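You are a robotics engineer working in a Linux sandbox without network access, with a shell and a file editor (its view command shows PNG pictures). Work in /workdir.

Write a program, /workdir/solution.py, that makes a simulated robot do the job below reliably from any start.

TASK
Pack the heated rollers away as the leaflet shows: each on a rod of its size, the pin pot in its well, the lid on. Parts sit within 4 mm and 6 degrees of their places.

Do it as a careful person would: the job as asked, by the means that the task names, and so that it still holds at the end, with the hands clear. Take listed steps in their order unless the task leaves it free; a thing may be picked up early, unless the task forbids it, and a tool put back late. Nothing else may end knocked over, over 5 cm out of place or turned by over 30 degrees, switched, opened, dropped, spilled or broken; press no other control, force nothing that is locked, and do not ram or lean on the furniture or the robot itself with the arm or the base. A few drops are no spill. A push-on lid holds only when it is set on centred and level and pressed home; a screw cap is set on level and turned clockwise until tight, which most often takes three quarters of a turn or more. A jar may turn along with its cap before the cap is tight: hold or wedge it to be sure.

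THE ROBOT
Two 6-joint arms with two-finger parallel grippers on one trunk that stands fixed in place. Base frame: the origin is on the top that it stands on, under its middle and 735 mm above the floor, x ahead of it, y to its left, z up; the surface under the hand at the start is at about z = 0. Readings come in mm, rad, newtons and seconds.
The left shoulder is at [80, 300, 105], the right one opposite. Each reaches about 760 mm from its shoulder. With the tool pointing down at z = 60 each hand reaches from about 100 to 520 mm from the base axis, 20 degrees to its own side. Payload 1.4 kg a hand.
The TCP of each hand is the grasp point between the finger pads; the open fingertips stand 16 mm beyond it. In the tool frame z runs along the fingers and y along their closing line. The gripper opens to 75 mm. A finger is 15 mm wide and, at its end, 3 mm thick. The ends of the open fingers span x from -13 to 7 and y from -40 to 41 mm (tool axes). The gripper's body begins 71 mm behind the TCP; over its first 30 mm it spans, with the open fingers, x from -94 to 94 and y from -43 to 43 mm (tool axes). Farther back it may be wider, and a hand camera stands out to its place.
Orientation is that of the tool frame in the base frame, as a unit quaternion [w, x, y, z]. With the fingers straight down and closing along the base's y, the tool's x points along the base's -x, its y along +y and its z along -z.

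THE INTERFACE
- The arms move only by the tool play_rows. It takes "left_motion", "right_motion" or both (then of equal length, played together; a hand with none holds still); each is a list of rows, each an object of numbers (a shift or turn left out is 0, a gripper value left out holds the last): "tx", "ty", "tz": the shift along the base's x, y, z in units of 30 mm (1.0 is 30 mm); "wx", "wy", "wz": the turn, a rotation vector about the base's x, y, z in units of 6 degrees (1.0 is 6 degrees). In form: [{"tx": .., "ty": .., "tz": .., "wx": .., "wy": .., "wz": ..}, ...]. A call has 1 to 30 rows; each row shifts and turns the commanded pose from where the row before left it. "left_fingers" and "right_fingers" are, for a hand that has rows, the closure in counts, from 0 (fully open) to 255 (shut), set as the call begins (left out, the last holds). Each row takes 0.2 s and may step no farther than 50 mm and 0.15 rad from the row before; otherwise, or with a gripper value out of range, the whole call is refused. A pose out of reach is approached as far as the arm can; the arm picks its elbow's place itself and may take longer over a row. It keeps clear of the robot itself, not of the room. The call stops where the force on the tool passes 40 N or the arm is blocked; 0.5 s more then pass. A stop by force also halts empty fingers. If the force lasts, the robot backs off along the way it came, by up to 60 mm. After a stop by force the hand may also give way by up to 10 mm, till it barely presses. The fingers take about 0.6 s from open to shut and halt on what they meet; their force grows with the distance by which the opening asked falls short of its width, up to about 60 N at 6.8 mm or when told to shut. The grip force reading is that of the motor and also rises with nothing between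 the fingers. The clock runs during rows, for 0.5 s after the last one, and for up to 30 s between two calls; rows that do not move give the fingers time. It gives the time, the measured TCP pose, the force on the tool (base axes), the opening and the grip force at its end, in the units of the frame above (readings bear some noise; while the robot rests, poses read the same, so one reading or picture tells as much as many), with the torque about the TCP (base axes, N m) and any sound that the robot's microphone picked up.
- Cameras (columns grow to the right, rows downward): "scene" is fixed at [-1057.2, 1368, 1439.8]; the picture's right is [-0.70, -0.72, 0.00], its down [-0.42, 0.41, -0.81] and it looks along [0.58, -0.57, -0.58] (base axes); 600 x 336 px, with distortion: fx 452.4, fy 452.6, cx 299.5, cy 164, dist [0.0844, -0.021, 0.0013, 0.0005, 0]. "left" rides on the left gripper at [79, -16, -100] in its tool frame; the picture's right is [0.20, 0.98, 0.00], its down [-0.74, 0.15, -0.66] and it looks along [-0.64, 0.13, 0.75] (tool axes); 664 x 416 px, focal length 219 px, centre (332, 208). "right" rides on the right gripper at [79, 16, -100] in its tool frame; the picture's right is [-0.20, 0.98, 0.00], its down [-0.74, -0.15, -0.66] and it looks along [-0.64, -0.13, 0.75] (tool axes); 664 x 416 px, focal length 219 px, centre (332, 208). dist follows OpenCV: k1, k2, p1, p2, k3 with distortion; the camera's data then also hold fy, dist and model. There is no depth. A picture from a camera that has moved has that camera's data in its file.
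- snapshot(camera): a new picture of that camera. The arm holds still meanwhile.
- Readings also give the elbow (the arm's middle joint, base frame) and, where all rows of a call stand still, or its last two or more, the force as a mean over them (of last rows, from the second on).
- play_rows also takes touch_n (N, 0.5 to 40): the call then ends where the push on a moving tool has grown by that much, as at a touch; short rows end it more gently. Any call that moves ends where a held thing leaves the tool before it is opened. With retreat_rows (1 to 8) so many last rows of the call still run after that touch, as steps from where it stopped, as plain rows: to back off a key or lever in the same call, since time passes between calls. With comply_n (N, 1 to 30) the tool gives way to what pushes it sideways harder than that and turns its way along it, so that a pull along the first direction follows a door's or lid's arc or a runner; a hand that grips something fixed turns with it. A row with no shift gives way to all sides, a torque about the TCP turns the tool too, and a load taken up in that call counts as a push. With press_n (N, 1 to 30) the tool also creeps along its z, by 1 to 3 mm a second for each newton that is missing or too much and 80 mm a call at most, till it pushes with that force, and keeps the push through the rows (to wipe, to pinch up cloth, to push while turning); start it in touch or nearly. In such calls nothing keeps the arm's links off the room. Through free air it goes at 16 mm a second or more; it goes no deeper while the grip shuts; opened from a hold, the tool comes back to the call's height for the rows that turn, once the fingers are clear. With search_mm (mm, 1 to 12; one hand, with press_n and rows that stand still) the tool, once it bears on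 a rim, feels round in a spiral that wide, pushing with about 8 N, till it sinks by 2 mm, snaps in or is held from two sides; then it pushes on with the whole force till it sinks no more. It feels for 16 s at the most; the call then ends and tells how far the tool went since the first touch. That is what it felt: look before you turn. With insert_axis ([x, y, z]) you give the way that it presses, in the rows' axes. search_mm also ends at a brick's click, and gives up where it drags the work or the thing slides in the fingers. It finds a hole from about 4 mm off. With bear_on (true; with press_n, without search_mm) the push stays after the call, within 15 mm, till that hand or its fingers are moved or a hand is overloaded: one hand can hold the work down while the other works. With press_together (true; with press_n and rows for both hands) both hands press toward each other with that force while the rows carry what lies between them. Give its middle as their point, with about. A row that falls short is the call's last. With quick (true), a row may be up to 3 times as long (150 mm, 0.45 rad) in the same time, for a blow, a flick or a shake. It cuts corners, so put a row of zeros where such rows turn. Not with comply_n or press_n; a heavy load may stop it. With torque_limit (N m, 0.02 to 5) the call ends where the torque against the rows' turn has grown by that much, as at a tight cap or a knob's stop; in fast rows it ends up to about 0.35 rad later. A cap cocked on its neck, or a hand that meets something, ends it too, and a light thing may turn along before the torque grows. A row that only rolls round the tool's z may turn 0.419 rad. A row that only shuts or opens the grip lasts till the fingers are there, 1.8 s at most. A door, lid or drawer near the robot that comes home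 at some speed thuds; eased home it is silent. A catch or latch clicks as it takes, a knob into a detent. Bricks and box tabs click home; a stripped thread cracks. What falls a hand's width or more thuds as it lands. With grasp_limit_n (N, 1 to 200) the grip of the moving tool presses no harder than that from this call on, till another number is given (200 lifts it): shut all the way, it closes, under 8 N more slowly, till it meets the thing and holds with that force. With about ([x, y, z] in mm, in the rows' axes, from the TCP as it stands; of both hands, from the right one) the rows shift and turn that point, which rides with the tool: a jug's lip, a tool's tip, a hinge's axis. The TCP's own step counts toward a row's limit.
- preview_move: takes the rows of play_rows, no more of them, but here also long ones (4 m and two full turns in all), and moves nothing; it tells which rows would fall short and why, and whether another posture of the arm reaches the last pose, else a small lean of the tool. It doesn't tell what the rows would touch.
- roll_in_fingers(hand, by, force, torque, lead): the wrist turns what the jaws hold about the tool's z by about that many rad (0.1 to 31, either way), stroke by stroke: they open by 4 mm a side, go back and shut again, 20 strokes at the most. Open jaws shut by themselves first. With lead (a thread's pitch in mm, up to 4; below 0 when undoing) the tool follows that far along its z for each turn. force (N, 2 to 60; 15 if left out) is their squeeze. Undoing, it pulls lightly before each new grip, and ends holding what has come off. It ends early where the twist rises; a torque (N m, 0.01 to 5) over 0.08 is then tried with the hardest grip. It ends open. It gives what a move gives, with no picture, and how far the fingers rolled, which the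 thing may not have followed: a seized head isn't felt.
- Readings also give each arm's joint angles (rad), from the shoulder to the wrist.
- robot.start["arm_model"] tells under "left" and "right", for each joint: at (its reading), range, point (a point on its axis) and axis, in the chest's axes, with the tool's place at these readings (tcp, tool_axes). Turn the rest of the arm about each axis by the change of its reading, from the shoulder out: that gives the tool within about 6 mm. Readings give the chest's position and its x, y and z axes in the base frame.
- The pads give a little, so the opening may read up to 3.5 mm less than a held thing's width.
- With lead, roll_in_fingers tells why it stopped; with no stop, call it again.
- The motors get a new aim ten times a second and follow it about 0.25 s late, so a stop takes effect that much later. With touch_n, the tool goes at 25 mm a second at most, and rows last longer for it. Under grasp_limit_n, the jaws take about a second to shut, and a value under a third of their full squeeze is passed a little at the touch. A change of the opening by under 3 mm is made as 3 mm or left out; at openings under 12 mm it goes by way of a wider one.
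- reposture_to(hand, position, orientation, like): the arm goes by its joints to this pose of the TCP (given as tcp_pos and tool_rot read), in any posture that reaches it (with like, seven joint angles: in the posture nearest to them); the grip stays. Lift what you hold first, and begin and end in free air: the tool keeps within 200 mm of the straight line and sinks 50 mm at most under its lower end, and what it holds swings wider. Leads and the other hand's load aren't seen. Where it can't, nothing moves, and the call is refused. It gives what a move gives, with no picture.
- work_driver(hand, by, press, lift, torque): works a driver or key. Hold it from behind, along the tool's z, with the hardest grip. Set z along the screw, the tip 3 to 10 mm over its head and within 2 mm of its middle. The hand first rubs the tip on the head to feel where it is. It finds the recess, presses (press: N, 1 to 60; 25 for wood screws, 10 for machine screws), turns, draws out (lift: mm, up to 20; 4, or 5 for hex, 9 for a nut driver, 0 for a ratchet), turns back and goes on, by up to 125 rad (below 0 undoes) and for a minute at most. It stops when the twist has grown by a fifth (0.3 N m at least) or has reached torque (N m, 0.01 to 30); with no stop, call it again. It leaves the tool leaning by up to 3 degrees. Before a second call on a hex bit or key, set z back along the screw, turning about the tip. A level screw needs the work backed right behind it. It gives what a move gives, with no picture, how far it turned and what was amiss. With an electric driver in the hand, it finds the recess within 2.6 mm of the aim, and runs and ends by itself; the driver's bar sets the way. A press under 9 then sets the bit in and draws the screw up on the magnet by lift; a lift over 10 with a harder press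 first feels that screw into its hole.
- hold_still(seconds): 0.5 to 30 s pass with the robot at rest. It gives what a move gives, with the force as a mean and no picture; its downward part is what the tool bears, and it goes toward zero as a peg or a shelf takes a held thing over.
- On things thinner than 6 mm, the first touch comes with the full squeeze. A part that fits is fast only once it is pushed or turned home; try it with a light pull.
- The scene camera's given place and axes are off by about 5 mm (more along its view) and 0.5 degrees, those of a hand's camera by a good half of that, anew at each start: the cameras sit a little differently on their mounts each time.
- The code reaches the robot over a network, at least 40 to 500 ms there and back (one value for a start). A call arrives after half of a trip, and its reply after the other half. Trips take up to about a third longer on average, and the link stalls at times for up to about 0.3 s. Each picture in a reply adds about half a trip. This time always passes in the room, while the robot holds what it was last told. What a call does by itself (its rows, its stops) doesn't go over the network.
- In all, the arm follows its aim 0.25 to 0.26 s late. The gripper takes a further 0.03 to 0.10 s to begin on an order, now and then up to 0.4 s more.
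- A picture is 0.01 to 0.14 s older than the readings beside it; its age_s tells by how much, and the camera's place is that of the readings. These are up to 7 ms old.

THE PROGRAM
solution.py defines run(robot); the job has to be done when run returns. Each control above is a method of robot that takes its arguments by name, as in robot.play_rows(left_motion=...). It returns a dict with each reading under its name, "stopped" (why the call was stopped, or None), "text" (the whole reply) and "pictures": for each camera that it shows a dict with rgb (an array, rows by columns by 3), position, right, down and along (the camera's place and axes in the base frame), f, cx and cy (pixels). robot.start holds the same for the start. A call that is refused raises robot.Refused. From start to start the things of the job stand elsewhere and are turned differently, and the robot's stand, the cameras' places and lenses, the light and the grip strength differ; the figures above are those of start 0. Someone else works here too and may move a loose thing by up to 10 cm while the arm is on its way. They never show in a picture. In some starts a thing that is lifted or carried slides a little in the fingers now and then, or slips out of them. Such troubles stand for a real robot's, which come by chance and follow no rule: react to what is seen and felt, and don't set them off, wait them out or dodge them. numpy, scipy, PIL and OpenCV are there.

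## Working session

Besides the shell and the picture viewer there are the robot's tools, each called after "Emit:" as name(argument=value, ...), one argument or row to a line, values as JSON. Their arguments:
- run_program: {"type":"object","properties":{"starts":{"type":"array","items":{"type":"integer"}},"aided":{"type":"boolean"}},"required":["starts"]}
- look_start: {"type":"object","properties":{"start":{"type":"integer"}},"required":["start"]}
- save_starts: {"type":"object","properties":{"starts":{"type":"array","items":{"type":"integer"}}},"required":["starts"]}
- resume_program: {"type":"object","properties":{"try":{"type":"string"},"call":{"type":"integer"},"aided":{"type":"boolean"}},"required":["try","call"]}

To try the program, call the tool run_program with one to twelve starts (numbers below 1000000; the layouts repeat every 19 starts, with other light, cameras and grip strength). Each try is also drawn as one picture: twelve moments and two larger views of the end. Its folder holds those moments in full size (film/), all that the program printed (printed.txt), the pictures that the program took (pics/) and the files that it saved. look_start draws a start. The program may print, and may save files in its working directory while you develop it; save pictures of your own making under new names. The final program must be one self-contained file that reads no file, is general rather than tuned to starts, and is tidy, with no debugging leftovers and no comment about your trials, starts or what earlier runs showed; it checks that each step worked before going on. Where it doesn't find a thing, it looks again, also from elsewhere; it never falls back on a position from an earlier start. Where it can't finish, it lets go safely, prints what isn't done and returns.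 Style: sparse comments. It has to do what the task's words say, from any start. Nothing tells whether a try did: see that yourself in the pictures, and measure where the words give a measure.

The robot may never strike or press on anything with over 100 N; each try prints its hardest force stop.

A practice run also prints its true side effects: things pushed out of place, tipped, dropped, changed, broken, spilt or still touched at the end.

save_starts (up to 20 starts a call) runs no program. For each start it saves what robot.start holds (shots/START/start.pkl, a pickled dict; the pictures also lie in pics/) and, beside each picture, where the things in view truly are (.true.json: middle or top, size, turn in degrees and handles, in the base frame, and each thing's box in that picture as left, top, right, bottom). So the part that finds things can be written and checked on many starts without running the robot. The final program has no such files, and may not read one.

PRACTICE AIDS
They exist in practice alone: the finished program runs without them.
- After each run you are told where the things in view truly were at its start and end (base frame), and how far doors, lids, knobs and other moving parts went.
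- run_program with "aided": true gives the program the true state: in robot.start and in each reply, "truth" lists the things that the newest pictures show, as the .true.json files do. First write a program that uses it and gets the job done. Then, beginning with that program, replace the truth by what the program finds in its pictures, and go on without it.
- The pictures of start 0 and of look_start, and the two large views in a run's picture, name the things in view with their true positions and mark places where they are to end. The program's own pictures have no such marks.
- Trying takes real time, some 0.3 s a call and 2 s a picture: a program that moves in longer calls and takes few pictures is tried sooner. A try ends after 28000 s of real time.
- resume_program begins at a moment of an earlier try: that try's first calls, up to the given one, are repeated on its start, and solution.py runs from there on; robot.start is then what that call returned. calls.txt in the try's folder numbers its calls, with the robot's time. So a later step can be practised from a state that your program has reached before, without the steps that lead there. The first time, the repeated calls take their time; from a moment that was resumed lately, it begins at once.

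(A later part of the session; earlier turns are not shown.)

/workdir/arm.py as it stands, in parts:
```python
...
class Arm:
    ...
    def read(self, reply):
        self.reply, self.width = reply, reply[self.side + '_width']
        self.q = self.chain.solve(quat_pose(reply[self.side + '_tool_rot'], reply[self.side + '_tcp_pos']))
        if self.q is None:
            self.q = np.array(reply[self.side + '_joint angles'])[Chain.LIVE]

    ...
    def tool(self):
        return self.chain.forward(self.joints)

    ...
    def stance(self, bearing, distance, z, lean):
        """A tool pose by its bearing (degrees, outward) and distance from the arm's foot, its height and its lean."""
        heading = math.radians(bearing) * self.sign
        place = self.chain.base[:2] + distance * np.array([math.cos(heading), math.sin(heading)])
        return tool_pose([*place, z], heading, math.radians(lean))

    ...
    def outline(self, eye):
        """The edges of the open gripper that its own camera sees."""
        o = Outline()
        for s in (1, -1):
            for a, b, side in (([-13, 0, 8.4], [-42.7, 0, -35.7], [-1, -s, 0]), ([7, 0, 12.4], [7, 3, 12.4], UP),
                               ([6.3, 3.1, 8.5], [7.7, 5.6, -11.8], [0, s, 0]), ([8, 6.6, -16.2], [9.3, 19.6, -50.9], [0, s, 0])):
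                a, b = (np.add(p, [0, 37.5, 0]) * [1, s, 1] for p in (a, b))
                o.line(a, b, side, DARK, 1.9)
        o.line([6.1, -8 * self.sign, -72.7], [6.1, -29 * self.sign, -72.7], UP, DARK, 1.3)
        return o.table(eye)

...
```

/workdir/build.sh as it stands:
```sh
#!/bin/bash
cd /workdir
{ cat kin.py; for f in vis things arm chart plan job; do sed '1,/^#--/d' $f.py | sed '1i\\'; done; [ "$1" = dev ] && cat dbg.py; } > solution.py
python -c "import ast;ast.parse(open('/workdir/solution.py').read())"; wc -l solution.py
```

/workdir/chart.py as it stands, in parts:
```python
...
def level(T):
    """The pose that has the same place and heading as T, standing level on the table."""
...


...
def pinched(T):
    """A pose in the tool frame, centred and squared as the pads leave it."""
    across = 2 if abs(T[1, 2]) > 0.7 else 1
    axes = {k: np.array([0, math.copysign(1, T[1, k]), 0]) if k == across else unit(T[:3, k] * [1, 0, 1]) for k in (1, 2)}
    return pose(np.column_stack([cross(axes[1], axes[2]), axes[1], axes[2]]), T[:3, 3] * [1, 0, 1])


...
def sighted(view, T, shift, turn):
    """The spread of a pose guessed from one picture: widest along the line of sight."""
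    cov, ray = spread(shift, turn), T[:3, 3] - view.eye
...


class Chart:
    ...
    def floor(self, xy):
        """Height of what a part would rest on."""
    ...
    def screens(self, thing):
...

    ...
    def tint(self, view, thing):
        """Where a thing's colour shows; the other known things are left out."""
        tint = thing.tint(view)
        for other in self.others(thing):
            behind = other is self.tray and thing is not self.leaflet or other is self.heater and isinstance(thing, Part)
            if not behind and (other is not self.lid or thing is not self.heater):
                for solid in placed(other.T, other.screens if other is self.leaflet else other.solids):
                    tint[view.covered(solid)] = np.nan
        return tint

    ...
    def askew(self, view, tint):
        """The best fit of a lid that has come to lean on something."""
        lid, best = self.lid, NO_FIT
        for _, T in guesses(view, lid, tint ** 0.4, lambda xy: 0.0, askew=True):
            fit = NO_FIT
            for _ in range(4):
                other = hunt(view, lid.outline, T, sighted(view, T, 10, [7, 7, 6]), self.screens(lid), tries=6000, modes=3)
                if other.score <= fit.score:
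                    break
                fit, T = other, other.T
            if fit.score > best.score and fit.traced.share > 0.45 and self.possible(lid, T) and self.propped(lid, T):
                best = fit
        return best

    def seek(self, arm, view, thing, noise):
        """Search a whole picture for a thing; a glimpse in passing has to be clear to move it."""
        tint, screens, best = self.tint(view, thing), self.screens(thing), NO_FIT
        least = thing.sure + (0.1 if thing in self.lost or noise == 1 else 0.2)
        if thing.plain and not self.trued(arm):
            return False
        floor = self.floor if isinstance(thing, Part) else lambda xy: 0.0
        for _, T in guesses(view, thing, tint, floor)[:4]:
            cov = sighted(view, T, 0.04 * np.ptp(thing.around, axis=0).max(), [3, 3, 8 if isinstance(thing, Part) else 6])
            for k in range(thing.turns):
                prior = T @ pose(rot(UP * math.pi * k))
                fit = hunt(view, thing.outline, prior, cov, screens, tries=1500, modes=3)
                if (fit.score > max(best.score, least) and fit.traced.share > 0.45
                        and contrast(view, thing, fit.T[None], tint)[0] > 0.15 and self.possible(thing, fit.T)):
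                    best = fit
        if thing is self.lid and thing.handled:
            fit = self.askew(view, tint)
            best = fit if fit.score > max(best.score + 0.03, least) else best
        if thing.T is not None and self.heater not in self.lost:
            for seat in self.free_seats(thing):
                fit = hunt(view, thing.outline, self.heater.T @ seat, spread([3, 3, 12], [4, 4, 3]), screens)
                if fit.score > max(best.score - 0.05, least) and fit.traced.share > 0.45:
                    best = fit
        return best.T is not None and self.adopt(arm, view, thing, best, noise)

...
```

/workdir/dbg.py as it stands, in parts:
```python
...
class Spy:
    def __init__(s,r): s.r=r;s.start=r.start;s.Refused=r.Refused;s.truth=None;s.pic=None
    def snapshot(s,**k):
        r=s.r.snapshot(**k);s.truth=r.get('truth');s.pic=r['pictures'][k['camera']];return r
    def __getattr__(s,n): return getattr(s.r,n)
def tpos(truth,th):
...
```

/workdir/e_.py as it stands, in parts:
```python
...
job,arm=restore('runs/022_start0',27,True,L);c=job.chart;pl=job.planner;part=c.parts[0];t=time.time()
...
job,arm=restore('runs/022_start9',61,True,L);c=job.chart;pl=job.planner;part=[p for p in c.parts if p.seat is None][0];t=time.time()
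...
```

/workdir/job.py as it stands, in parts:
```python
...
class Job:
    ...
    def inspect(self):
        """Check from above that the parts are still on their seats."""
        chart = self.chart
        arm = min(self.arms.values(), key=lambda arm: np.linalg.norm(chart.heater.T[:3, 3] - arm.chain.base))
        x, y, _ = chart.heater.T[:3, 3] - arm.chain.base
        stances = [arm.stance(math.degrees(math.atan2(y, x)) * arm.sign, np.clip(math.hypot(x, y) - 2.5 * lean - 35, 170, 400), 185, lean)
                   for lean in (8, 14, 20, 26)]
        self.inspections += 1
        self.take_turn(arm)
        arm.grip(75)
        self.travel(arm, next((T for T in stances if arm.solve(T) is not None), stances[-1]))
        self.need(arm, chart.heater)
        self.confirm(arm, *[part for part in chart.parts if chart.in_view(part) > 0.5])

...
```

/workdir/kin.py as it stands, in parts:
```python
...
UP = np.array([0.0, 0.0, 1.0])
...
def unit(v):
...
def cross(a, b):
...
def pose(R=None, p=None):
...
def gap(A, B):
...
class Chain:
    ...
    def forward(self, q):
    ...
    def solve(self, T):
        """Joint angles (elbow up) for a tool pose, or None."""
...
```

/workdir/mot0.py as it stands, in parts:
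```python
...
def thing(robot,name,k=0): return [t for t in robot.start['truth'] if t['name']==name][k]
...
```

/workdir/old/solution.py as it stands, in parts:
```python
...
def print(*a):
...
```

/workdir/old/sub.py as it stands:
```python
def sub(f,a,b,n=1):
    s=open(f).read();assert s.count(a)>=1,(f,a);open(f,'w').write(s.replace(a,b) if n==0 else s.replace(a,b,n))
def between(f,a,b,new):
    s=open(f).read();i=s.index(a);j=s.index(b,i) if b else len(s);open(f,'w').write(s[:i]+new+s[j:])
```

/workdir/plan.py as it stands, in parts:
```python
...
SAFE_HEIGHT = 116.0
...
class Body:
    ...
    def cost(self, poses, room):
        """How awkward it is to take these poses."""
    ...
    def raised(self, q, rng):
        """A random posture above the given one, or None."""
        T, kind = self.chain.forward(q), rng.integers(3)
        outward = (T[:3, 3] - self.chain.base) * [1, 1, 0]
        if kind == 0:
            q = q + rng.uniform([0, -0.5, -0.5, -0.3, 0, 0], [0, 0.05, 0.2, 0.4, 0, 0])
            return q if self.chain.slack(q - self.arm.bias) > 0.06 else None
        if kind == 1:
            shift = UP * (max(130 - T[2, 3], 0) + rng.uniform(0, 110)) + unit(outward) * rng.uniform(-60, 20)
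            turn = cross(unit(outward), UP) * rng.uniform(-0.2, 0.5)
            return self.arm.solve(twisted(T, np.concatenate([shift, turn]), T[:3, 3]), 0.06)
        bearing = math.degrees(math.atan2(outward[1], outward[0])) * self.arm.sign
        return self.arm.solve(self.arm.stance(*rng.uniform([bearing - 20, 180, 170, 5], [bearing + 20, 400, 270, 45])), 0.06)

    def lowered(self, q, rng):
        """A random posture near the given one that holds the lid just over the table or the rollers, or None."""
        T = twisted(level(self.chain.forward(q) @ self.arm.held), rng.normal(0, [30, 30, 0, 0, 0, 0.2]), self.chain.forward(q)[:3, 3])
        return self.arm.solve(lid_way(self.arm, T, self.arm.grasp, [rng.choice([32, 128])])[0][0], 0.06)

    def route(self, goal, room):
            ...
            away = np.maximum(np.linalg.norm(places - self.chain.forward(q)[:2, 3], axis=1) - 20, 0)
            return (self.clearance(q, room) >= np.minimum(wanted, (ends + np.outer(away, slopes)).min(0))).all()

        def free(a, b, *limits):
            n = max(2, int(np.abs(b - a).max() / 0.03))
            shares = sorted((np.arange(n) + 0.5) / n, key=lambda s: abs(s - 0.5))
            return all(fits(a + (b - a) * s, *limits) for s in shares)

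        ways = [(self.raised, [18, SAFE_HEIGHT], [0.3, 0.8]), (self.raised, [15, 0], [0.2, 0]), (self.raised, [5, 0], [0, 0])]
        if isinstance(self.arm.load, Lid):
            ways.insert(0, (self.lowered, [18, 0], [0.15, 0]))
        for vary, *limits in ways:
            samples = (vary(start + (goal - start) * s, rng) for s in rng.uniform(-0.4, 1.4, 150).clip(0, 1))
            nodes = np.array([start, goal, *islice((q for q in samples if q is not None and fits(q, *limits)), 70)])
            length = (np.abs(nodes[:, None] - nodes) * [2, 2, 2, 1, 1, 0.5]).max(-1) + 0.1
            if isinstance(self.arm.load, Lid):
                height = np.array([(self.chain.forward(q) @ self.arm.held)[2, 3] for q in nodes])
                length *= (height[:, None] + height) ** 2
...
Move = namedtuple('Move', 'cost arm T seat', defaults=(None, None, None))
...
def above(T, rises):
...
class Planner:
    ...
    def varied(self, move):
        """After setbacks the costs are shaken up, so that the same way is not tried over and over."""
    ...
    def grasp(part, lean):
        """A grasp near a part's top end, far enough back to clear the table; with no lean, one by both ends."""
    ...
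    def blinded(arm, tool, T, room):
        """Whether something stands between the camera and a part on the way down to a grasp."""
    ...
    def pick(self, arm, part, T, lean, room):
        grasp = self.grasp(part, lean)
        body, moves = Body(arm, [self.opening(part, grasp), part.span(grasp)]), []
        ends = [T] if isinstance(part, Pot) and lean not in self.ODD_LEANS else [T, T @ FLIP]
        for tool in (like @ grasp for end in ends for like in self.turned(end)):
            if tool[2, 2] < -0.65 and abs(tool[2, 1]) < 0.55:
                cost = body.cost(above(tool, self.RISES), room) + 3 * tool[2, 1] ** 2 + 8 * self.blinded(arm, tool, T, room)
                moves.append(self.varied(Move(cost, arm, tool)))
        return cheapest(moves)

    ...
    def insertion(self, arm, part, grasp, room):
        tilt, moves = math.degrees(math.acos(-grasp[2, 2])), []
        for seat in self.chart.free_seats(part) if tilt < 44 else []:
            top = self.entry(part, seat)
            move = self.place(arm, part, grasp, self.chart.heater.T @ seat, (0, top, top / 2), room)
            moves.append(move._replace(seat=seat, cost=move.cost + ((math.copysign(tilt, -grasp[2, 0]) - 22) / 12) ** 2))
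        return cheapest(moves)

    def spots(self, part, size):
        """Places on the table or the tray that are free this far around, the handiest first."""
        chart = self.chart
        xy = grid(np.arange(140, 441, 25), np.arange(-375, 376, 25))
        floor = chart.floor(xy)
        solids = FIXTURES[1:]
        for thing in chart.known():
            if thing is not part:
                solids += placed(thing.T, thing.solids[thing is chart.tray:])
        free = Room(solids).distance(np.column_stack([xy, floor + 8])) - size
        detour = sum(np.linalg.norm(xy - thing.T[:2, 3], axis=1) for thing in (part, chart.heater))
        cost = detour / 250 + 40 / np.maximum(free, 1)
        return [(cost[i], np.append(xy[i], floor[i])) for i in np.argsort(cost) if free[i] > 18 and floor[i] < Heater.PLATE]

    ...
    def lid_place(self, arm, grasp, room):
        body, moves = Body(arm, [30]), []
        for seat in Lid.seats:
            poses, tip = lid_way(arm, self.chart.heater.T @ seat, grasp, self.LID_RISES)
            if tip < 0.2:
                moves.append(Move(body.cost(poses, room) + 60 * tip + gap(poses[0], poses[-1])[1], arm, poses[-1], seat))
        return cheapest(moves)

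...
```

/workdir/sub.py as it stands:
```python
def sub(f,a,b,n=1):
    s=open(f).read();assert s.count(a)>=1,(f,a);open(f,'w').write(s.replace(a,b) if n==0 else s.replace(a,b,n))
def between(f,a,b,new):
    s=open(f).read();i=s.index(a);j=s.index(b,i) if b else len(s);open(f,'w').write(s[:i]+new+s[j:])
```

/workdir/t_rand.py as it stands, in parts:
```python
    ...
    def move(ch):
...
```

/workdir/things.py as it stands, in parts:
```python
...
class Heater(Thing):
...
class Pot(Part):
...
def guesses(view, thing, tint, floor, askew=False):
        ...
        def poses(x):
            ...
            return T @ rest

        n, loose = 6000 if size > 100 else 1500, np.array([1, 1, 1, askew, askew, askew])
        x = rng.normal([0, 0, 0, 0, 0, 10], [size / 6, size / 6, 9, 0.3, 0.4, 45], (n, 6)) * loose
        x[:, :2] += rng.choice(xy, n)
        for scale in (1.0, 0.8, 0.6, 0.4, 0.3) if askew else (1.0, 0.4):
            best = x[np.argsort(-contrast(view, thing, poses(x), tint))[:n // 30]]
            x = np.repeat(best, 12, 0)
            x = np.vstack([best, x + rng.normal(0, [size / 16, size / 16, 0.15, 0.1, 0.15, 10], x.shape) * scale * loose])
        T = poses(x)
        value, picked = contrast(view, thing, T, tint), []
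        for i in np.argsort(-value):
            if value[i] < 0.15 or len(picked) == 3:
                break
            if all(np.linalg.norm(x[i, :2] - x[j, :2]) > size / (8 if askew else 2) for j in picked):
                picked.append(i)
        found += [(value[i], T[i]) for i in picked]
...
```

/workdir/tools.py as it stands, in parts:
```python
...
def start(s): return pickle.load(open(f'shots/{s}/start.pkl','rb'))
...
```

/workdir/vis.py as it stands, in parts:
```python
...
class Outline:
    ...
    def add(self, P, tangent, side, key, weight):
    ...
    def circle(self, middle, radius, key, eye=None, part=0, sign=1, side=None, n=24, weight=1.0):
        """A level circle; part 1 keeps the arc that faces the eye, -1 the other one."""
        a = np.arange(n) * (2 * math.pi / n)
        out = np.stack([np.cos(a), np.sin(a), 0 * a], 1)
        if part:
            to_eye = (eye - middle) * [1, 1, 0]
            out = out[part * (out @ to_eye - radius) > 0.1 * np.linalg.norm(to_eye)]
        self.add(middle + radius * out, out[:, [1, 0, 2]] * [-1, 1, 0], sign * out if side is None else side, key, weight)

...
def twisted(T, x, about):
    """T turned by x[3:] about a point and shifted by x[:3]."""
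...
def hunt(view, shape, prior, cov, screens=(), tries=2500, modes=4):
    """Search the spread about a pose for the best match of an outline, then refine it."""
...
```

```bash
cd /workdir; sed -i 's/+ 8 \* self.blinded/+ 20 * self.blinded/' plan.py; python e_.py; grep -n "DROP\|Setback" runs/022_start0/log.txt | head; grep -n "DROP\|Setback" runs/022_start9/log.txt | head -20; sed -n 1,140p runs/022_start0/calls.txt | cut -c1-130 | tail -60
```

```text
l-0/17.7 0.7940235137939453
[[-1.  0. -0.  0.]
 [ 0.  0. -1.  5.]
 [-0. -1. -0.  0.]
 [ 0.  0.  0.  1.]]
[[ 0. -0.  0.  0.]
 [-0. -0.  0. -0.]
 [ 0.  0.  0.  0.]
 [ 0.  0.  0.  0.]]
l-0/15.6 [[  0.87   0.    -0.5  140.  ]
 [ -0.5   -0.    -0.87 125.  ]
 [ -0.     1.     0.    23.  ]
 [  0.     0.     0.     1.  ]] 0.709845781326294
small roller r43/30.3 0.806159257888794 True
29:!! DROP ['large roller', 'insert travel', 0, 0.3] large roller [359.2 -28.8 144.4]
33:!! Setback: the large roller has slipped out of the fingers.
98:!! Setback: no large roller can be taken.
102:!! Setback: no large roller can be taken.
105:!! Setback: no large roller can be taken.
108:!! Setback: no large roller can be taken.
111:!! Setback: no large roller can be taken.
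114:!! Setback: no large roller can be taken.
142:!! Setback: no large roller can be taken.
146:!! Setback: no large roller can be taken.
194:!! DROP ['small roller', 'set_down travel', 0, 0.6] small roller [ 315.5 -204.2  161.7]
198:!! Setback: the small roller has slipped out of the fingers.
208:!! Setback: the small roller cannot be seen where expected.
217:!! Setback: the small roller cannot be seen where expected.
226:!! Setback: the small roller cannot be seen where expected.
235:!! Setback: the small roller cannot be seen where expected.
244:!! Setback: the small roller cannot be seen where expected.
81 167.4 s play_rows
82 167.5 s snapshot
83 170.0 s play_rows
84 170.0 s snapshot
85 173.6 s play_rows
86 175.8 s play_rows
87 177.8 s play_rows
88 177.8 s snapshot
89 182.0 s play_rows
90 188.0 s play_rows
91 188.1 s snapshot
92 190.2 s play_rows
93 190.3 s snapshot
94 192.0 s play_rows
95 192.1 s snapshot
96 193.8 s play_rows
97 193.8 s snapshot
98 195.5 s play_rows
99 195.6 s snapshot
100 197.3 s play_rows
101 197.3 s snapshot
102 206.2 s play_rows
103 207.4 s play_rows
104 214.1 s play_rows
105 216.8 s play_rows
106 216.9 s snapshot
107 218.5 s play_rows
108 219.5 s play_rows
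109 220.5 s play_rows
110 220.5 s snapshot
111 223.0 s play_rows
112 226.4 s play_rows
113 228.0 s play_rows
114 228.1 s snapshot
115 233.1 s play_rows
116 233.2 s snapshot
117 235.4 s play_rows
118 235.5 s snapshot
119 238.5 s play_rows
120 238.5 s snapshot
121 242.3 s play_rows
122 244.6 s play_rows
123 246.6 s play_rows
124 246.6 s snapshot
125 252.0 s play_rows
126 258.1 s play_rows
127 258.1 s snapshot
128 259.8 s play_rows
129 259.9 s snapshot
130 261.6 s play_rows
131 261.7 s snapshot
132 263.4 s play_rows
133 263.4 s snapshot
134 265.1 s play_rows
135 265.2 s snapshot
136 267.0 s play_rows
137 267.1 s snapshot
138 271.3 s play_rows
139 274.9 s play_rows
140 275.0 s snapshot
```

```bash
cd /workdir; sed -n 1,45p runs/022_start0/log.txt | cut -c1-200; sed -n 20,50p runs/022_start0/calls.txt; sed -n 185,215p runs/022_start9/log.txt | cut -c1-200
```

```text
[(np.float64(0.9359537784045554), array([ 0.7, -1.3,  3.5])), (np.float64(0.8783347437116216), array([2.1, 0.5, 0.6]))]
    l survey 5 err [-0.5 -1.8 -0.8] dq 5 11 -11 14 -2 0 F [1.9 0.4 2. ] w 75.0 0.0 t 1.9
    r survey 5 err [-2.2  0.7 -0.8] dq 1 4 -4 14 -3 -2 F [ 2.5 -0.1  1.9] w 75.0 0.0 t 3.5
    r travel<rest 11 err [ 3.7 -1.1 -0.3] dq 3 7 -3 -11 3 13 F [ 2.1 -0.3  1.6] w 75.0 0.0 t 6.3
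    l travel<look_from 12 err [-0.3 -0.8  0.7] dq -2 -7 3 -5 -6 7 F [1.6 0.  1.6] w 75.0 0.1 t 9.3
#0 attempt l  LOST sma,lid,lea,lar,lar
    l travel<look_from 7 err [-0.6  0.9 -0.5] dq 3 -1 2 2 8 -1 F [-1.8  1.8 -1.4] w 75.0 0.0 t 14.1
#1 attempt l  LOST lid,lar
    l travel<look_from 20 err [ 1.8  1.9 -1. ] dq -6 6 -1 -7 -1 3 F [0.1 0.2 0. ] w 75.0 0.0 t 20.5
#2 attempt l  LOST lar
    l travel<rest 4 err [-0.1 -0.3 -1.9] dq 8 5 3 2 9 -1 F [ 0.4  0.  -1.7] w 75.0 0.0 t 22.4
    r travel<look_from 23 err [-1.3 -0.7 -0.5] dq -7 0 1 5 -18 -10 F [-0.8 -1.4 -1.7] w 75.0 0.0 t 27.7
#3 attempt r  LOST lar
    r travel<look_from 12 err [ 1.1 -0.8  0.1] dq -7 -7 4 -9 0 5 F [ 0.9 -0.1  0.6] w 75.0 0.0 t 31.7
#4 attempt r  
    r travel<rest 11 err [-2.2  2.8 -0.9] dq 7 -7 8 6 5 7 F [-1.3  0.6 -2. ] w 75.0 0.0 t 38.9
    l grip<pick 3 err [-1.3  0.3 -0.5] dq 1 0 1 4 5 -6 F [1.2 0.3 2. ] w 53.0 0.0 t 40.3
    l travel<pick 41 err [-2.1  2.1  0.7] dq -1 -7 8 6 -2 11 F [-3.7  3.3 -0.4] w 53.0 0.0 t 49.8
#5 pick l  lar 0.87/101 [ 399.5 -106.9   35. ] tru[ 399. -100.   35.] 
    l reach<pick 3 err [-2.9  2.2 -3.2] dq -1 2 3 12 -4 9 F [ 3.  -4.5  0.7] w 53.0 0.0 t 51.7
    l reach<pick 2 err [1.2 1.3 0.9] dq 0 3 -10 10 8 -6 F [ 1.4 -0.7  1. ] w 53.0 0.0 t 52.7
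    l reach<pick 2 err [-0.5 -0.6  0.8] dq -1 3 -10 9 -5 6 F [ 0.4 -0.7  1.7] w 53.0 0.2 t 53.7
#6 pick l  lar 0.87/100 [ 399.2 -106.3   35.1] tru[ 399. -100.   35.] 
    l reach<pick 9 err [-0.7  2.5 -2.1] dq 0 3 -2 11 4 -6 F [ 0.5 -0.4  1.1] w 53.0 0.1 t 56.7
    l grip<pick 8 err [-0.5  1.5 -1.8] dq 1 5 -6 12 4 -9 F [-3.2  2.4  1. ] w 36.6 23.1 t 59.7
    l withdraw<pick 5 err [ 0.5  0.1 -1.8] dq 3 -2 11 -11 11 -8 F [-2.9  2.9 -1.5] w 36.6 23.6 t 61.3
#7 pick l  lar 0.83/67 [ 399.4 -104.2   72.6] tru[399. -98.  72.] inhand [ 7.8  0.3 14.6] [-29.4  -0.3] 
    l travel<insert 7 err [-3.2 -0.9 -2.8] dq 7 1 8 1 -1 -12 F [ 2.9 -3.6  0.8] w 36.6 24.4 t 64.1
!! DROP ['large roller', 'insert travel', 0, 0.3] large roller [359.2 -28.8 144.4]
    l travel<insert 5 err [-2.5 -0.6 -3.3] dq 5 3 6 2 -5 -13 F [0.1 0.3 0.5] w 50.5 0.1 t 66.3 heard: thud
    l travel<insert 5 err [-2.4 -1.  -2.8] dq 5 4 4 2 -4 -12 F [-0.8  0.1  0.3] w 0.0 5.9 t 70.0
    l pause<expect 5 err [-2.4 -1.  -2.8] dq 5 4 4 2 -4 -12 F [-0.3 -0.1  0.8] w 0.0 5.9 t 71.6
!! Setback: the large roller has slipped out of the fingers.
    l travel<look_from 6 err [ 1.3 -2.7 -0.6] dq 2 12 -12 1 -5 -10 F [ 2.1 -0.5  1.5] w 0.0 6.3 t 73.5
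#8 attempt l  
    l travel<rest 26 err [ 1.2 -0.2 -0.3] dq 8 -7 8 -12 6 -2 F [0.8 0.9 2.3] w 0.0 5.4 t 83.0
    r grip<pick 3 err [-0.6  2.5 -0.3] dq 0 -2 2 5 -8 6 F [ 1.7 -0.8  1.3] w 53.0 0.1 t 84.3
    r travel<pick 27 err [ 0.4  2.3 -0.3] dq -9 20 -26 17 -19 7 F [ 0.2 -0.3  1.3] w 53.0 0.0 t 90.4
#9 pick r  lar 0.74/82 [ 263.8 -226.5   23.2] tru[ 265. -222.   23.] 
    r reach<pick 2 err [-0.   1.7  0.3] dq -5 10 -17 12 -13 5 F [0.7 0.3 1.5] w 53.0 0.2 t 92.2
    r reach<pick 2 err [-1.6  0.1 -0.9] dq -2 12 -9 13 -12 -4 F [ 1.9  1.4 -0.2] w 53.0 0.1 t 93.2
#10 pick r  lar 0.74/80 [ 263.7 -226.4   23.2] tru[ 265. -222.   23.] 
    r reach<pick 7 err [-2.   0.8 -0.2] dq 3 3 -4 7 -8 12 F [-0.5 -0.5  1.3] w 53.0 0.0 t 95.9
    r reach<pick 2 err [ 1.2 -0.1 -0.2] dq -1 8 -5 1 7 9 F [-0.4 -0.1 -1.7] w 53.0 0.1 t 96.9
    r reach<pick 2 err [-1.3  0.5  0.3] dq 0 -1 -4 8 -11 -7 F [ 0.9  2.  -0.2] w 53.0 0.0 t 98.0
20 51.7 s play_rows
21 52.7 s play_rows
22 53.7 s play_rows
23 53.8 s snapshot
24 56.7 s play_rows
25 59.7 s play_rows
26 61.3 s play_rows
27 61.4 s snapshot
28 64.1 s play_rows
29 66.3 s play_rows
30 70.0 s play_rows
31 71.6 s play_rows
32 73.5 s play_rows
33 73.5 s snapshot
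34 83.0 s play_rows
35 84.3 s play_rows
36 90.4 s play_rows
37 90.5 s snapshot
38 92.2 s play_rows
39 93.2 s play_rows
40 93.3 s snapshot
41 95.9 s play_rows
42 96.9 s play_rows
43 98.0 s play_rows
44 101.1 s play_rows
45 102.7 s play_rows
46 102.8 s snapshot
47 111.4 s play_rows
48 111.5 s snapshot
49 113.2 s play_rows
50 113.3 s snapshot
    r reach<pick 2 err [-0.7 -1.4  0.5] dq 1 0 -5 5 11 14 F [1.  0.1 0.1] w 41.0 0.0 t 308.6
    r reach<pick 2 err [ 1.8 -1.1 -1.2] dq 2 -6 3 -16 8 14 F [0.9 0.4 0.1] w 41.0 0.0 t 309.7
#58 pick r  sma 0.59/65 [ 241.4 -203.7   18.1] tru[ 239. -208.   17.] 
    r reach<pick 9 err [-0.8  0.5  3.1] dq -8 -3 -5 16 -11 2 F [-0.4  0.   0.9] w 41.0 0.1 t 313.0
    r reach<pick 2 err [-0.2  0.8  2. ] dq -2 -1 -4 10 -7 -5 F [-1.4  0.3  0.5] w 41.0 0.1 t 314.0
    r grip<pick 8 err [0.1 0.9 2.3] dq -3 -2 -4 11 -9 -9 F [0.1 0.3 1.7] w 24.5 27.1 t 317.1
    r withdraw<pick 5 err [ 2.4  1.4 -0.3] dq 2 -5 4 -13 -8 -8 F [ 0.  -1.6 -2. ] w 24.5 26.6 t 318.7
#59 pick r  sma 0.82/39 [ 240.1 -203.5   53.7] tru[ 239. -208.   58.] inhand [-10.   -0.3  31.6] [37.3  0.4] 
    r travel<set_down 22 err [ 1.4 -1.   2.2] dq -6 -8 1 -12 -7 -15 F [-0.9  0.4  0.4] w 24.5 27.1 t 325.2
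!! DROP ['small roller', 'set_down travel', 0, 0.6] small roller [ 315.5 -204.2  161.7]
    r travel<set_down 5 err [0.6 0.2 1.3] dq -1 -3 0 -6 -6 -8 F [-2.1  0.1 -2.7] w 38.5 0.1 t 327.1 heard: thud
    r travel<set_down 5 err [ 0.6 -0.6  1.5] dq -4 -2 -2 -2 -4 -6 F [ 0.2 -0.2  0.5] w 0.0 20.6 t 330.3
    r pause<expect 5 err [ 0.6 -0.6  1.5] dq -4 -2 -2 -2 -4 -6 F [-0.9 -0.4 -0.5] w 0.0 20.7 t 331.9
!! Setback: the small roller has slipped out of the fingers.
    r travel<look_from 15 err [ 1.4  1.9 -0.1] dq -6 -3 2 -10 -13 8 F [-0.9 -1.3 -1.8] w 0.0 20.3 t 335.6
#60 attempt r  LOST sma
    r travel<look_from 7 err [-1.9 -0.3  0.4] dq 0 -7 3 2 -8 -6 F [0.3 0.5 1.4] w 0.0 20.9 t 338.6
#61 attempt r  
    r grip<pick 3 err [-0.7  0.6  0.7] dq 1 4 -6 6 -6 -6 F [-0.7 -0.6  0.5] w 40.3 0.0 t 341.7
    r travel<pick 20 err [-1.5 -1.2  2.5] dq 0 -4 -11 23 9 13 F [1.  0.2 1.4] w 40.3 0.0 t 346.4
#62 pick r  small roller MISSING LOST sma
#63 pick r  small roller MISSING LOST sma
    r pause<need 2 err [-1.  -0.7  1.5] dq 3 -4 -7 14 13 13 F [-0.4  1.6  1.4] w 40.3 0.1 t 348.5
!! Setback: the small roller cannot be seen where expected.
    r withdraw 7 err [ 2.9 -0.6 -1.7] dq 1 3 6 -20 8 8 F [-0.1  0.8 -1.7] w 40.3 0.0 t 350.5
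    r travel<look_from 9 err [0.7 2.7 0.5] dq 4 -6 7 -13 -7 -7 F [-4.  -1.3 -3.4] w 40.3 0.0 t 353.0
#64 attempt r  
    r grip<pick 3 err [1.3 1.  0.5] dq -1 -2 2 -8 -7 -7 F [-3.5 -0.7 -1.9] w 40.3 0.1 t 355.4
    r travel<pick 9 err [-3.4 -2.6 -3.5] dq -3 7 -4 21 11 8 F [2.4 0.  0.9] w 40.3 0.1 t 357.9
#65 pick r  small roller MISSING LOST sma
#66 pick r  small roller MISSING LOST sma
```

```bash
cd /workdir; sed -i 's/^TESTS=.*/TESTS={/; s/^ 4:\[\[.pin pot.*/}/' dbg.py; grep -n -A2 "^TESTS" dbg.py; ./build.sh dev
```

```text
70:TESTS={
71-}
72-def PLANS(start):
2023 solution.py
```

Emit:
resume_program(
  try="022_start0",
  call=33,
  aided=true,
)

```text
start 0: the program crashed; ended at 74 s after 0 calls; force stops 0; side effects: none; picture: runs/023_start0/film.png
truly, at the start (base frame, mm): roller heater middle [342.0, 173.0, 48.0], turned -99.0 degrees; large hair roller middle [399.0, -100.0, 35.0], turned -91.0 degrees; large hair roller middle [265.0, -222.0, 22.0], turned -169.0 degrees; medium hair roller middle [395.0, -236.0, 35.0], turned -91.0 degrees; medium hair roller middle [325.0, -99.0, 35.0], turned -91.0 degrees; small hair roller middle [402.0, -168.0, 35.0], turned -91.0 degrees; small hair roller middle [254.0, -114.0, 17.0], turned -11.0 degrees; hair pin pot middle [333.0, -195.0, 31.0], turned -91.0 degrees; roller heater lid middle [365.0, 472.0, 53.0], turned -45.0 degrees; roller tray middle [328.0, -165.0, 8.0], turned -91.0 degrees; roller leaflet middle [582.0, 61.0, 133.0], turned -88.0 degrees
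truly, at the end (base frame, mm): roller heater middle [342.0, 174.0, 48.0], turned -99.0 degrees; large hair roller middle [326.0, 23.0, 18.0], turned 68.0 degrees; large hair roller middle [265.0, -222.0, 23.0], turned -169.0 degrees; medium hair roller middle [395.0, -236.0, 35.0], turned -91.0 degrees; medium hair roller middle [325.0, -99.0, 35.0], turned -91.0 degrees; small hair roller middle [402.0, -168.0, 35.0], turned -91.0 degrees; small hair roller middle [254.0, -114.0, 17.0], turned -11.0 degrees; hair pin pot middle [333.0, -195.0, 31.0], turned -91.0 degrees; roller heater lid middle [365.0, 472.0, 53.0], turned -45.0 degrees; roller leaflet middle [582.0, 61.0, 133.0], turned -88.0 degrees; roller tray middle [328.0, -165.0, 8.0], turned -91.0 degrees; folded shorts middle [144.0, -745.0, 24.0], turned -89.0 degrees; folded shorts middle [136.0, -748.0, 8.0], turned -91.0 degrees
Traceback (most recent call last):
  File "solution.py", line 2021, in run
    DROPS.extend(PLANS(robot.start));job=Job(Spy(robot));note([(a.gauged,(inv(a.bracket)@a.mount)[:3,3]) for a in job.arms.values()]);job.run()
                                         ~~~^^^^^^^^^^^^
  File "solution.py", line 1594, in __init__
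    self.robot, self.arms = robot, {side: Arm(robot, side) for side in ('left', 'right')}
                                          ~~~^^^^^^^^^^^^^
  File "solution.py", line 750, in __init__
    self.bracket = self.mount = inv(self.aim) @ camera_pose(start['pictures'][side])
                                                            ~~~~~~~~~~~~~~~~~^^^^^^
KeyError: 'right'
```

```bash
cd /workdir; python - <<'E'
from sub import sub
sub('dbg.py',"    def __init__(s,r): s.r=r;s.start=r.start;s.Refused=r.Refused;s.truth=None;s.pic=None",
"""    def __init__(s,r):
        s.r=r;s.start=dict(r.start);s.Refused=r.Refused;s.truth=None;s.pic=None
        if any(h not in s.start.get('pictures',{}) for h in('left','right')):
            s.start['pictures']={h:r.snapshot(camera=h)['pictures'][h] for h in('left','right')}""")
E
./build.sh dev
```

```text
2026 solution.py
```

Emit:
resume_program(
  try="022_start0",
  call=33,
  aided=true,
)

```text
start 0: the program ran to its end; ended at 753 s after 397 calls; force stops 0; side effects: none; picture: runs/024_start0/film.png
truly, at the start (base frame, mm): roller heater middle [342.0, 173.0, 48.0], turned -99.0 degrees; large hair roller middle [399.0, -100.0, 35.0], turned -91.0 degrees; large hair roller middle [265.0, -222.0, 22.0], turned -169.0 degrees; medium hair roller middle [395.0, -236.0, 35.0], turned -91.0 degrees; medium hair roller middle [325.0, -99.0, 35.0], turned -91.0 degrees; small hair roller middle [402.0, -168.0, 35.0], turned -91.0 degrees; small hair roller middle [254.0, -114.0, 17.0], turned -11.0 degrees; hair pin pot middle [333.0, -195.0, 31.0], turned -91.0 degrees; roller heater lid middle [365.0, 472.0, 53.0], turned -45.0 degrees; roller tray middle [328.0, -165.0, 8.0], turned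 -91.0 degrees; roller leaflet middle [582.0, 61.0, 133.0], turned -88.0 degrees
truly, at the end (base frame, mm): roller heater middle [342.0, 174.0, 48.0], turned -99.0 degrees; large hair roller middle [324.0, 259.0, 75.0], turned 81.0 degrees; large hair roller middle [385.0, 249.0, 75.0], turned -144.0 degrees; medium hair roller middle [377.0, 193.0, 75.0], turned 36.0 degrees; medium hair roller middle [314.0, 203.0, 75.0], turned -69.0 degrees; small hair roller middle [306.0, 151.0, 75.0], turned -38.0 degrees; small hair roller middle [368.0, 142.0, 75.0], turned 82.0 degrees; hair pin pot middle [328.0, 94.0, 71.0], turned -61.0 degrees; roller heater lid middle [342.0, 173.0, 89.0], turned -99.0 degrees; roller tray middle [328.0, -165.0, 8.0], turned -91.0 degrees; folded shorts middle [144.0, -745.0, 24.0], turned -89.0 degrees; folded shorts middle [136.0, -748.0, 8.0], turned -91.0 degrees
#124 The rollers and the pin pot are packed and the lid is on.
```

```bash
cd /workdir; grep "^#\|^!!" runs/024_start0/log.txt | cut -c1-170 | sed -n 1,50p
```

```text
#0 attempt l  LOST lar,lar,lid
#1 attempt l  LOST lar,lid
#2 attempt l  LOST lar
#3 attempt r  LOST lar
#4 attempt r  
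#5 pick l  lar 0.85/78 [329.   18.1  18.7] tru[326.  23.  18.] 
#6 pick l  lar 0.83/71 [328.8  18.6  18.7] tru[326.  23.  18.] 
#7 pick l  lar 0.83/49 [328.   16.7  59.4] tru[326.  23.  58.] inhand [-0.7  0.6  3.8] [76.  89.7] 
#8 deliver l  
#9 deliver l  
#10 lay_off l  lar 0.90/97 [140.2 125.5  19. ] tru[139. 128.  19.] 
#11 pick r  lar 0.77/83 [ 263.9 -227.8   23.3] tru[ 265. -222.   23.] 
#12 pick r  lar 0.74/79 [ 264.  -227.7   23.3] tru[ 265. -222.   23.] 
#13 pick r  lar 0.79/63 [ 266.9 -227.2   64.3] tru[ 267. -221.   63.] inhand [15.2 -0.1 14.3] [-62.   -0.2] 
#14 deliver r  
#15 deliver r  
#16 lay_off r  lar 0.69/74 [193.   32.5  31.2] tru[191.  37.  31.] 
#17 pick l  lar 0.81/94 [193.5  33.1  31.3] tru[191.  37.  31.] 
#18 pick l  lar 0.83/95 [193.2  33.5  31.5] tru[191.  37.  31.] 
#19 pick l  lar 0.83/67 [193.4  33.5  71.2] tru[191.  37.  70.] inhand [ 7.2  0.2 16.6] [-21.5   0.3] 
#20 insert l  hea 0.78/124 [345.3 170.9   0.5] tru[342. 174.  48.] lar 0.83/67 [392.8 244.7 157.6] tru[388. 248. 157.] inhand [ 7.3  0.3 16.5] [-21.5   0.3] 
#21 centre l  hea 0.86/163 [345.5 171.6   0.5] tru[342. 174.  48.] lar 0.83/67 [387.9 246.7 131.1] tru[384. 249. 130.] inhand [ 7.3  0.2 16.5] [-21.5   0.2] 
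#22 centre l  hea 0.84/147 [345.2 171.3   0.5] tru[342. 174.  48.] lar 0.83/67 [389.8 247.5 132.8] tru[385. 251. 132.] inhand [ 7.4  0.2 16.4] [-21.4   0.2] 
#23 centre l  hea 0.83/150 [345.1 171.    0.5] tru[342. 174.  48.] lar 0.83/68 [389.3 246.1 133. ] tru[385. 249. 132.] inhand [ 7.4  0.2 16.4] [-21.4   0.2] 
#24 insert l  hea 0.85/169 [345.1 171.2   0.5] tru[342. 174.  48.] lar 0.85/69 [390.  246.3 118. ] tru[385. 249. 117.] inhand [ 7.3  0.2 16.6] [-21.6   0.2] 
#25 insert l  hea 0.84/185 [345.1 171.6   0.5] tru[342. 174.  48.] 
#26 pick l  lar 0.87/93 [140.6 124.8  19.4] tru[139. 128.  19.] 
#27 pick l  lar 0.87/94 [140.6 125.   19.4] tru[139. 128.  19.] 
#28 pick l  lar 0.86/69 [140.6 124.3  59.7] tru[139. 127.  59.] inhand [14.7  0.5 15.4] [-62.   -0.1] 
#29 deliver l  
#30 deliver l  
#31 lay_off l  lar 0.68/73 [166.4  96.6  31.3] tru[164. 100.  31.] 
#32 pick l  lar 0.83/97 [166.5  96.8  31.4] tru[164. 100.  31.] 
#33 pick l  lar 0.85/99 [166.3  97.1  31.4] tru[164. 100.  31.] 
#34 pick l  lar 0.85/70 [166.   98.5  71.7] tru[164. 101.  71.] inhand [ 8.8  0.3 16.9] [-22.7   0.3] 
#35 insert l  hea 0.85/276 [344.4 171.3   0.3] tru[342. 174.  48.] lar 0.86/71 [328.9 254.1 154.9] tru[325. 256. 154.] inhand [ 9.1  0.3 16.7] [-22.7   0.2] 
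#36 centre l  hea 0.87/270 [344.3 171.6   0.3] tru[342. 174.  48.] lar 0.85/70 [327.2 255.4 132.1] tru[324. 257. 132.] inhand [ 9.1  0.2 16.6] [-22.7   0.2] 
#37 centre l  hea 0.89/273 [344.3 171.9   0.3] tru[342. 174.  48.] lar 0.85/70 [327.8 258.3 132.2] tru[325. 260. 132.] inhand [ 9.2  0.2 16.5] [-22.7   0.3] 
#38 centre l  hea 0.89/273 [344.2 171.4   0.3] tru[342. 174.  48.] lar 0.86/71 [328.  257.9 132.2] tru[325. 260. 132.] inhand [ 9.1  0.2 16.6] [-22.7   0.3] 
#39 centre l  hea 0.89/274 [344.2 171.2   0.3] tru[342. 174.  48.] lar 0.86/71 [327.9 256.3 132.5] tru[325. 259. 132.] inhand [ 9.1  0.2 16.6] [-22.7   0.3] 
#40 centre l  hea 0.89/273 [344.1 171.7   0.3] tru[342. 174.  48.] lar 0.84/70 [326.1 258.7 132.5] tru[322. 260. 132.] inhand [ 9.2  0.2 16.5] [-22.7   0.2] 
#41 centre l  hea 0.89/275 [344.4 171.3   0.3] tru[342. 174.  48.] lar 0.85/70 [326.8 257.9 132.4] tru[323. 260. 132.] inhand [ 9.2  0.2 16.5] [-22.7   0.3] 
#42 insert l  hea 0.88/268 [344.2 171.1   0.3] tru[342. 174.  48.] lar 0.84/69 [328.  256.4 117.1] tru[325. 259. 117.] inhand [ 9.2  0.2 16.5] [-22.8   0.3] 
#43 insert l  hea 0.88/318 [344.2 171.2   0.3] tru[342. 174.  48.] 
#44 pick r  med 0.76/88 [ 396.4 -243.8   35. ] tru[ 395. -236.   35.] 
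#45 pick r  med 0.79/91 [ 396.5 -243.8   35. ] tru[ 395. -236.   35.] 
#46 pick r  med 0.77/62 [ 395.9 -243.6   74.6] tru[ 394. -235.   73.] inhand [10.5 -0.4 14.5] [-30.    0.6] 
#47 deliver r  
#48 deliver r  
#49 lay_off r  med 0.73/85 [166.4  51.6  31.6] tru[164.  55.  31.] 
```

```bash
cd /workdir; ./build.sh; awk 'length>120{print FILENAME":"FNR": "length}' kin.py vis.py things.py arm.py chart.py plan.py job.py; python - <<'E'
import ast,re,collections
src=open('solution.py').read();t=ast.parse(src)
names=collections.Counter(re.findall(r'[A-Za-z_][A-Za-z_0-9]*',src))
for n in ast.walk(t):
    if isinstance(n,(ast.FunctionDef,ast.ClassDef)) and names[n.name]<2: print('unused def',n.name)
    if isinstance(n,ast.Name) and isinstance(n.ctx,ast.Store) and names[n.id]<2: print('unused name',n.id,n.lineno)
    if isinstance(n,ast.Attribute) and isinstance(n.ctx,ast.Store) and names[n.attr]<2: print('unused attr',n.attr,n.lineno)
    if isinstance(n,ast.FunctionDef):
        st={x.id for x in ast.walk(n) if isinstance(x,ast.Name) and isinstance(x.ctx,ast.Store)}|{a.arg for a in n.args.args}
        ld={x.id for x in ast.walk(n) if isinstance(x,ast.Name) and isinstance(x.ctx,ast.Load)}
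        u=st-ld-{'_','self','cls'}
        if u: print('unused local',n.name,u)
E
grep -n -i "start\b\|trial\|debug\|truth" solution.py | head -30
```

```text
1943 solution.py
vis.py:121: 122
things.py:200: 124
things.py:224: 122
arm.py:87: 130
chart.py:22: 122
chart.py:200: 121
chart.py:229: 123
chart.py:245: 122
plan.py:95: 125
plan.py:99: 134
plan.py:117: 126
plan.py:227: 125
plan.py:241: 121
plan.py:256: 124
plan.py:331: 121
job.py:120: 138
unused local span {'grasp'}
741:        start = robot.start
743:        self.chain = Chain(start['arm_model'][side], pose(np.array(start['chest axes']).T, start['chest position']))
746:        self.read(start)
750:        self.bracket = self.mount = inv(self.aim) @ camera_pose(start['pictures'][side])
752:        self.gauge(start['pictures'][side])
1016:        """Start a thing's estimate afresh, with these spreads."""
1055:    def absorb(self, arm, view, thing, start, noise):
1058:        fit = refine(view, thing.outline, start, thing.T, C, self.screens(thing), blur=1.3)
1337:        start, rng = self.arm.joints, np.random.default_rng(0)
1338:        places = np.array([self.chain.forward(q)[:2, 3] for q in (start, goal)])
1339:        ends = np.array([self.clearance(q, room) for q in (start, goal)]) - [1.5, 3]
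1354:            samples = (vary(start + (goal - start) * s, rng) for s in rng.uniform(-0.4, 1.4, 150).clip(0, 1))
1355:            nodes = np.array([start, goal, *islice((q for q in samples if q is not None and fits(q, *limits)), 70)])
```

```bash
cd /workdir; mkdir -p old/c24; cp kin.py vis.py things.py arm.py chart.py plan.py job.py old/c24/; python - <<'E'
from sub import sub
sub('vis.py',"""        self.add(middle + radius * out, out[:, [1, 0, 2]] * [-1, 1, 0], sign * out if side is None else side, key, weight)""",
"""        side = sign * out if side is None else side
        self.add(middle + radius * out, out[:, [1, 0, 2]] * [-1, 1, 0], side, key, weight)""")
sub('things.py',"""    \"\"\"The resting poses that best explain where the thing's colour shows in a picture; askew, those of a lid propped up.\"\"\"""",
"""    \"\"\"The resting poses that best explain where the thing's colour shows; askew, those of a lid propped up.\"\"\"""")
sub('things.py',"""            x = np.vstack([best, x + rng.normal(0, [size / 16, size / 16, 0.15, 0.1, 0.15, 10], x.shape) * scale * loose])""",
"""            x = x + rng.normal(0, [size / 16, size / 16, 0.15, 0.1, 0.15, 10], x.shape) * scale * loose
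            x = np.vstack([best, x])""")
sub('arm.py',"""            for a, b, side in (([-13, 0, 8.4], [-42.7, 0, -35.7], [-1, -s, 0]), ([7, 0, 12.4], [7, 3, 12.4], UP),
                               ([6.3, 3.1, 8.5], [7.7, 5.6, -11.8], [0, s, 0]), ([8, 6.6, -16.2], [9.3, 19.6, -50.9], [0, s, 0])):""",
"""            for a, b, side in (([-13, 0, 8.4], [-42.7, 0, -35.7], [-1, -s, 0]),
                               ([7, 0, 12.4], [7, 3, 12.4], UP),
                               ([6.3, 3.1, 8.5], [7.7, 5.6, -11.8], [0, s, 0]),
                               ([8, 6.6, -16.2], [9.3, 19.6, -50.9], [0, s, 0])):""")
sub('chart.py',"""    axes = {k: np.array([0, math.copysign(1, T[1, k]), 0]) if k == across else unit(T[:3, k] * [1, 0, 1]) for k in (1, 2)}
    return pose(np.column_stack([cross(axes[1], axes[2]), axes[1], axes[2]]), T[:3, 3] * [1, 0, 1])""",
"""    y, z = (unit(T[:3, k] * ([0, 1, 0] if k == across else [1, 0, 1])) for k in (1, 2))
    return pose(np.column_stack([cross(y, z), y, z]), T[:3, 3] * [1, 0, 1])""")
sub('chart.py',"""            behind = other is self.tray and thing is not self.leaflet or other is self.heater and isinstance(thing, Part)
""","""            behind = (other is self.tray and thing is not self.leaflet
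                      or other is self.heater and isinstance(thing, Part))
""")
sub('chart.py',"""                other = hunt(view, lid.outline, T, sighted(view, T, 10, [7, 7, 6]), self.screens(lid), tries=6000, modes=3)""",
"""                cov = sighted(view, T, 10, [7, 7, 6])
                other = hunt(view, lid.outline, T, cov, self.screens(lid), tries=6000, modes=3)""")
sub('chart.py',"""            cov = sighted(view, T, 0.04 * np.ptp(thing.around, axis=0).max(), [3, 3, 8 if isinstance(thing, Part) else 6])""",
"""            size = np.ptp(thing.around, axis=0).max()
            cov = sighted(view, T, 0.04 * size, [3, 3, 8 if isinstance(thing, Part) else 6])""")
sub('plan.py',"""        return self.arm.solve(self.arm.stance(*rng.uniform([bearing - 20, 180, 170, 5], [bearing + 20, 400, 270, 45])), 0.06)""",
"""        stance = rng.uniform([bearing - 20, 180, 170, 5], [bearing + 20, 400, 270, 45])
        return self.arm.solve(self.arm.stance(*stance), 0.06)""")
sub('plan.py',"""        T = twisted(level(self.chain.forward(q) @ self.arm.held), rng.normal(0, [30, 30, 0, 0, 0, 0.2]), self.chain.forward(q)[:3, 3])""",
"""        tool = self.chain.forward(q)
        T = twisted(level(tool @ self.arm.held), rng.normal(0, [30, 30, 0, 0, 0, 0.2]), tool[:3, 3])""")
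sub('plan.py',"""        ways = [(self.raised, [18, SAFE_HEIGHT], [0.3, 0.8]), (self.raised, [15, 0], [0.2, 0]), (self.raised, [5, 0], [0, 0])]""",
"""        ways = [(self.raised, [18, SAFE_HEIGHT], [0.3, 0.8]), (self.raised, [15, 0], [0.2, 0]),
                (self.raised, [5, 0], [0, 0])]""")
sub('plan.py',"""                cost = body.cost(above(tool, self.RISES), room) + 3 * tool[2, 1] ** 2 + 20 * self.blinded(arm, tool, T, room)
                moves.append(self.varied(Move(cost, arm, tool)))""",
"""                cost = body.cost(above(tool, self.RISES), room) + 3 * tool[2, 1] ** 2
                moves.append(self.varied(Move(cost + 20 * self.blinded(arm, tool, T, room), arm, tool)))""")
sub('plan.py',"""            moves.append(move._replace(seat=seat, cost=move.cost + ((math.copysign(tilt, -grasp[2, 0]) - 22) / 12) ** 2))""",
"""            off_best = (math.copysign(tilt, -grasp[2, 0]) - 22) / 12
            moves.append(move._replace(seat=seat, cost=move.cost + off_best ** 2))""")
sub('plan.py',"""        return [(cost[i], np.append(xy[i], floor[i])) for i in np.argsort(cost) if free[i] > 18 and floor[i] < Heater.PLATE]""",
"""        usable = (free > 18) & (floor < Heater.PLATE)
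        return [(cost[i], np.append(xy[i], floor[i])) for i in np.argsort(cost) if usable[i]]""")
sub('plan.py',"""                moves.append(Move(body.cost(poses, room) + 60 * tip + gap(poses[0], poses[-1])[1], arm, poses[-1], seat))""",
"""                cost = body.cost(poses, room) + 60 * tip + gap(poses[0], poses[-1])[1]
                moves.append(Move(cost, arm, poses[-1], seat))""")
sub('job.py',"""        stances = [arm.stance(math.degrees(math.atan2(y, x)) * arm.sign, np.clip(math.hypot(x, y) - 2.5 * lean - 35, 170, 400), 185, lean)
                   for lean in (8, 14, 20, 26)]""",
"""        bearing, far = math.degrees(math.atan2(y, x)) * arm.sign, math.hypot(x, y)
        stances = [arm.stance(bearing, np.clip(far - 2.5 * lean - 35, 170, 400), 185, lean) for lean in (8, 14, 20, 26)]""")
E
./build.sh; awk 'length>120{print FNR": "length}' solution.py; python e_.py; python t_plan.py 0 7 13
```

```text
1956 solution.py
l-0/17.7 0.9811131954193115
[[-1.  0. -0.  0.]
 [ 0.  0. -1.  5.]
 [-0. -1. -0.  0.]
 [ 0.  0.  0.  1.]]
[[ 0. -0.  0.  0.]
 [-0. -0.  0. -0.]
 [ 0.  0.  0.  0.]
 [ 0.  0.  0.  0.]]
l-0/15.6 [[  0.87   0.    -0.5  140.  ]
 [ -0.5   -0.    -0.87 125.  ]
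 [ -0.     1.     0.    23.  ]
 [  0.     0.     0.     1.  ]] 0.8825702667236328
small roller r43/30.3 1.0258467197418213 True
0 lar:l30/2.6 lar:r-28/9.0>(165,100)l22/1.8 med:r30/6.0>(165,50)l22/1.9 med:l22/2.1 sma:r30/3.1 sma:r43/10.6>(165,50)l22/2.1 pin:r22/2.4 lid l5/6.0 35s
7 lar:r30/2.5 lar:r-28/9.3>(165,-25)l22/1.8 med:r22/2.2 med:r30/2.4 sma:r22/2.2 sma:r-33/8.0>(190,0)l22/2.2 pin:r22/1.9 lid l15/5.6 23s
13 lar:r22/1.9 lar:r-28/9.6>(165,-100)r22/1.9 med:r22/2.0 med:r22/2.0 sma:r22/2.2 sma:r-33/8.0>(290,-275)r22/2.3 pin:r30/2.7 lid l20/5.2 16s
```

```bash
cd /workdir; python - <<'E'
from sub import sub
sub('chart.py',"""    y, z = (unit(T[:3, k] * ([0, 1, 0] if k == across else [1, 0, 1])) for k in (1, 2))
""","""    y, z = (np.copysign([0, 1, 0], T[1, k]) if k == across else unit(T[:3, k] * [1, 0, 1]) for k in (1, 2))
""")
E
./build.sh; python e_.py | head -3; cp solution.py old/solution_025.py; md5sum solution.py
```

```text
1956 solution.py
l-0/17.7 1.0060880184173584
[[-1.  0. -0.  0.]
 [ 0.  0. -1.  5.]
a91d813e6d136da3db5b5d10c67650e8  solution.py
```

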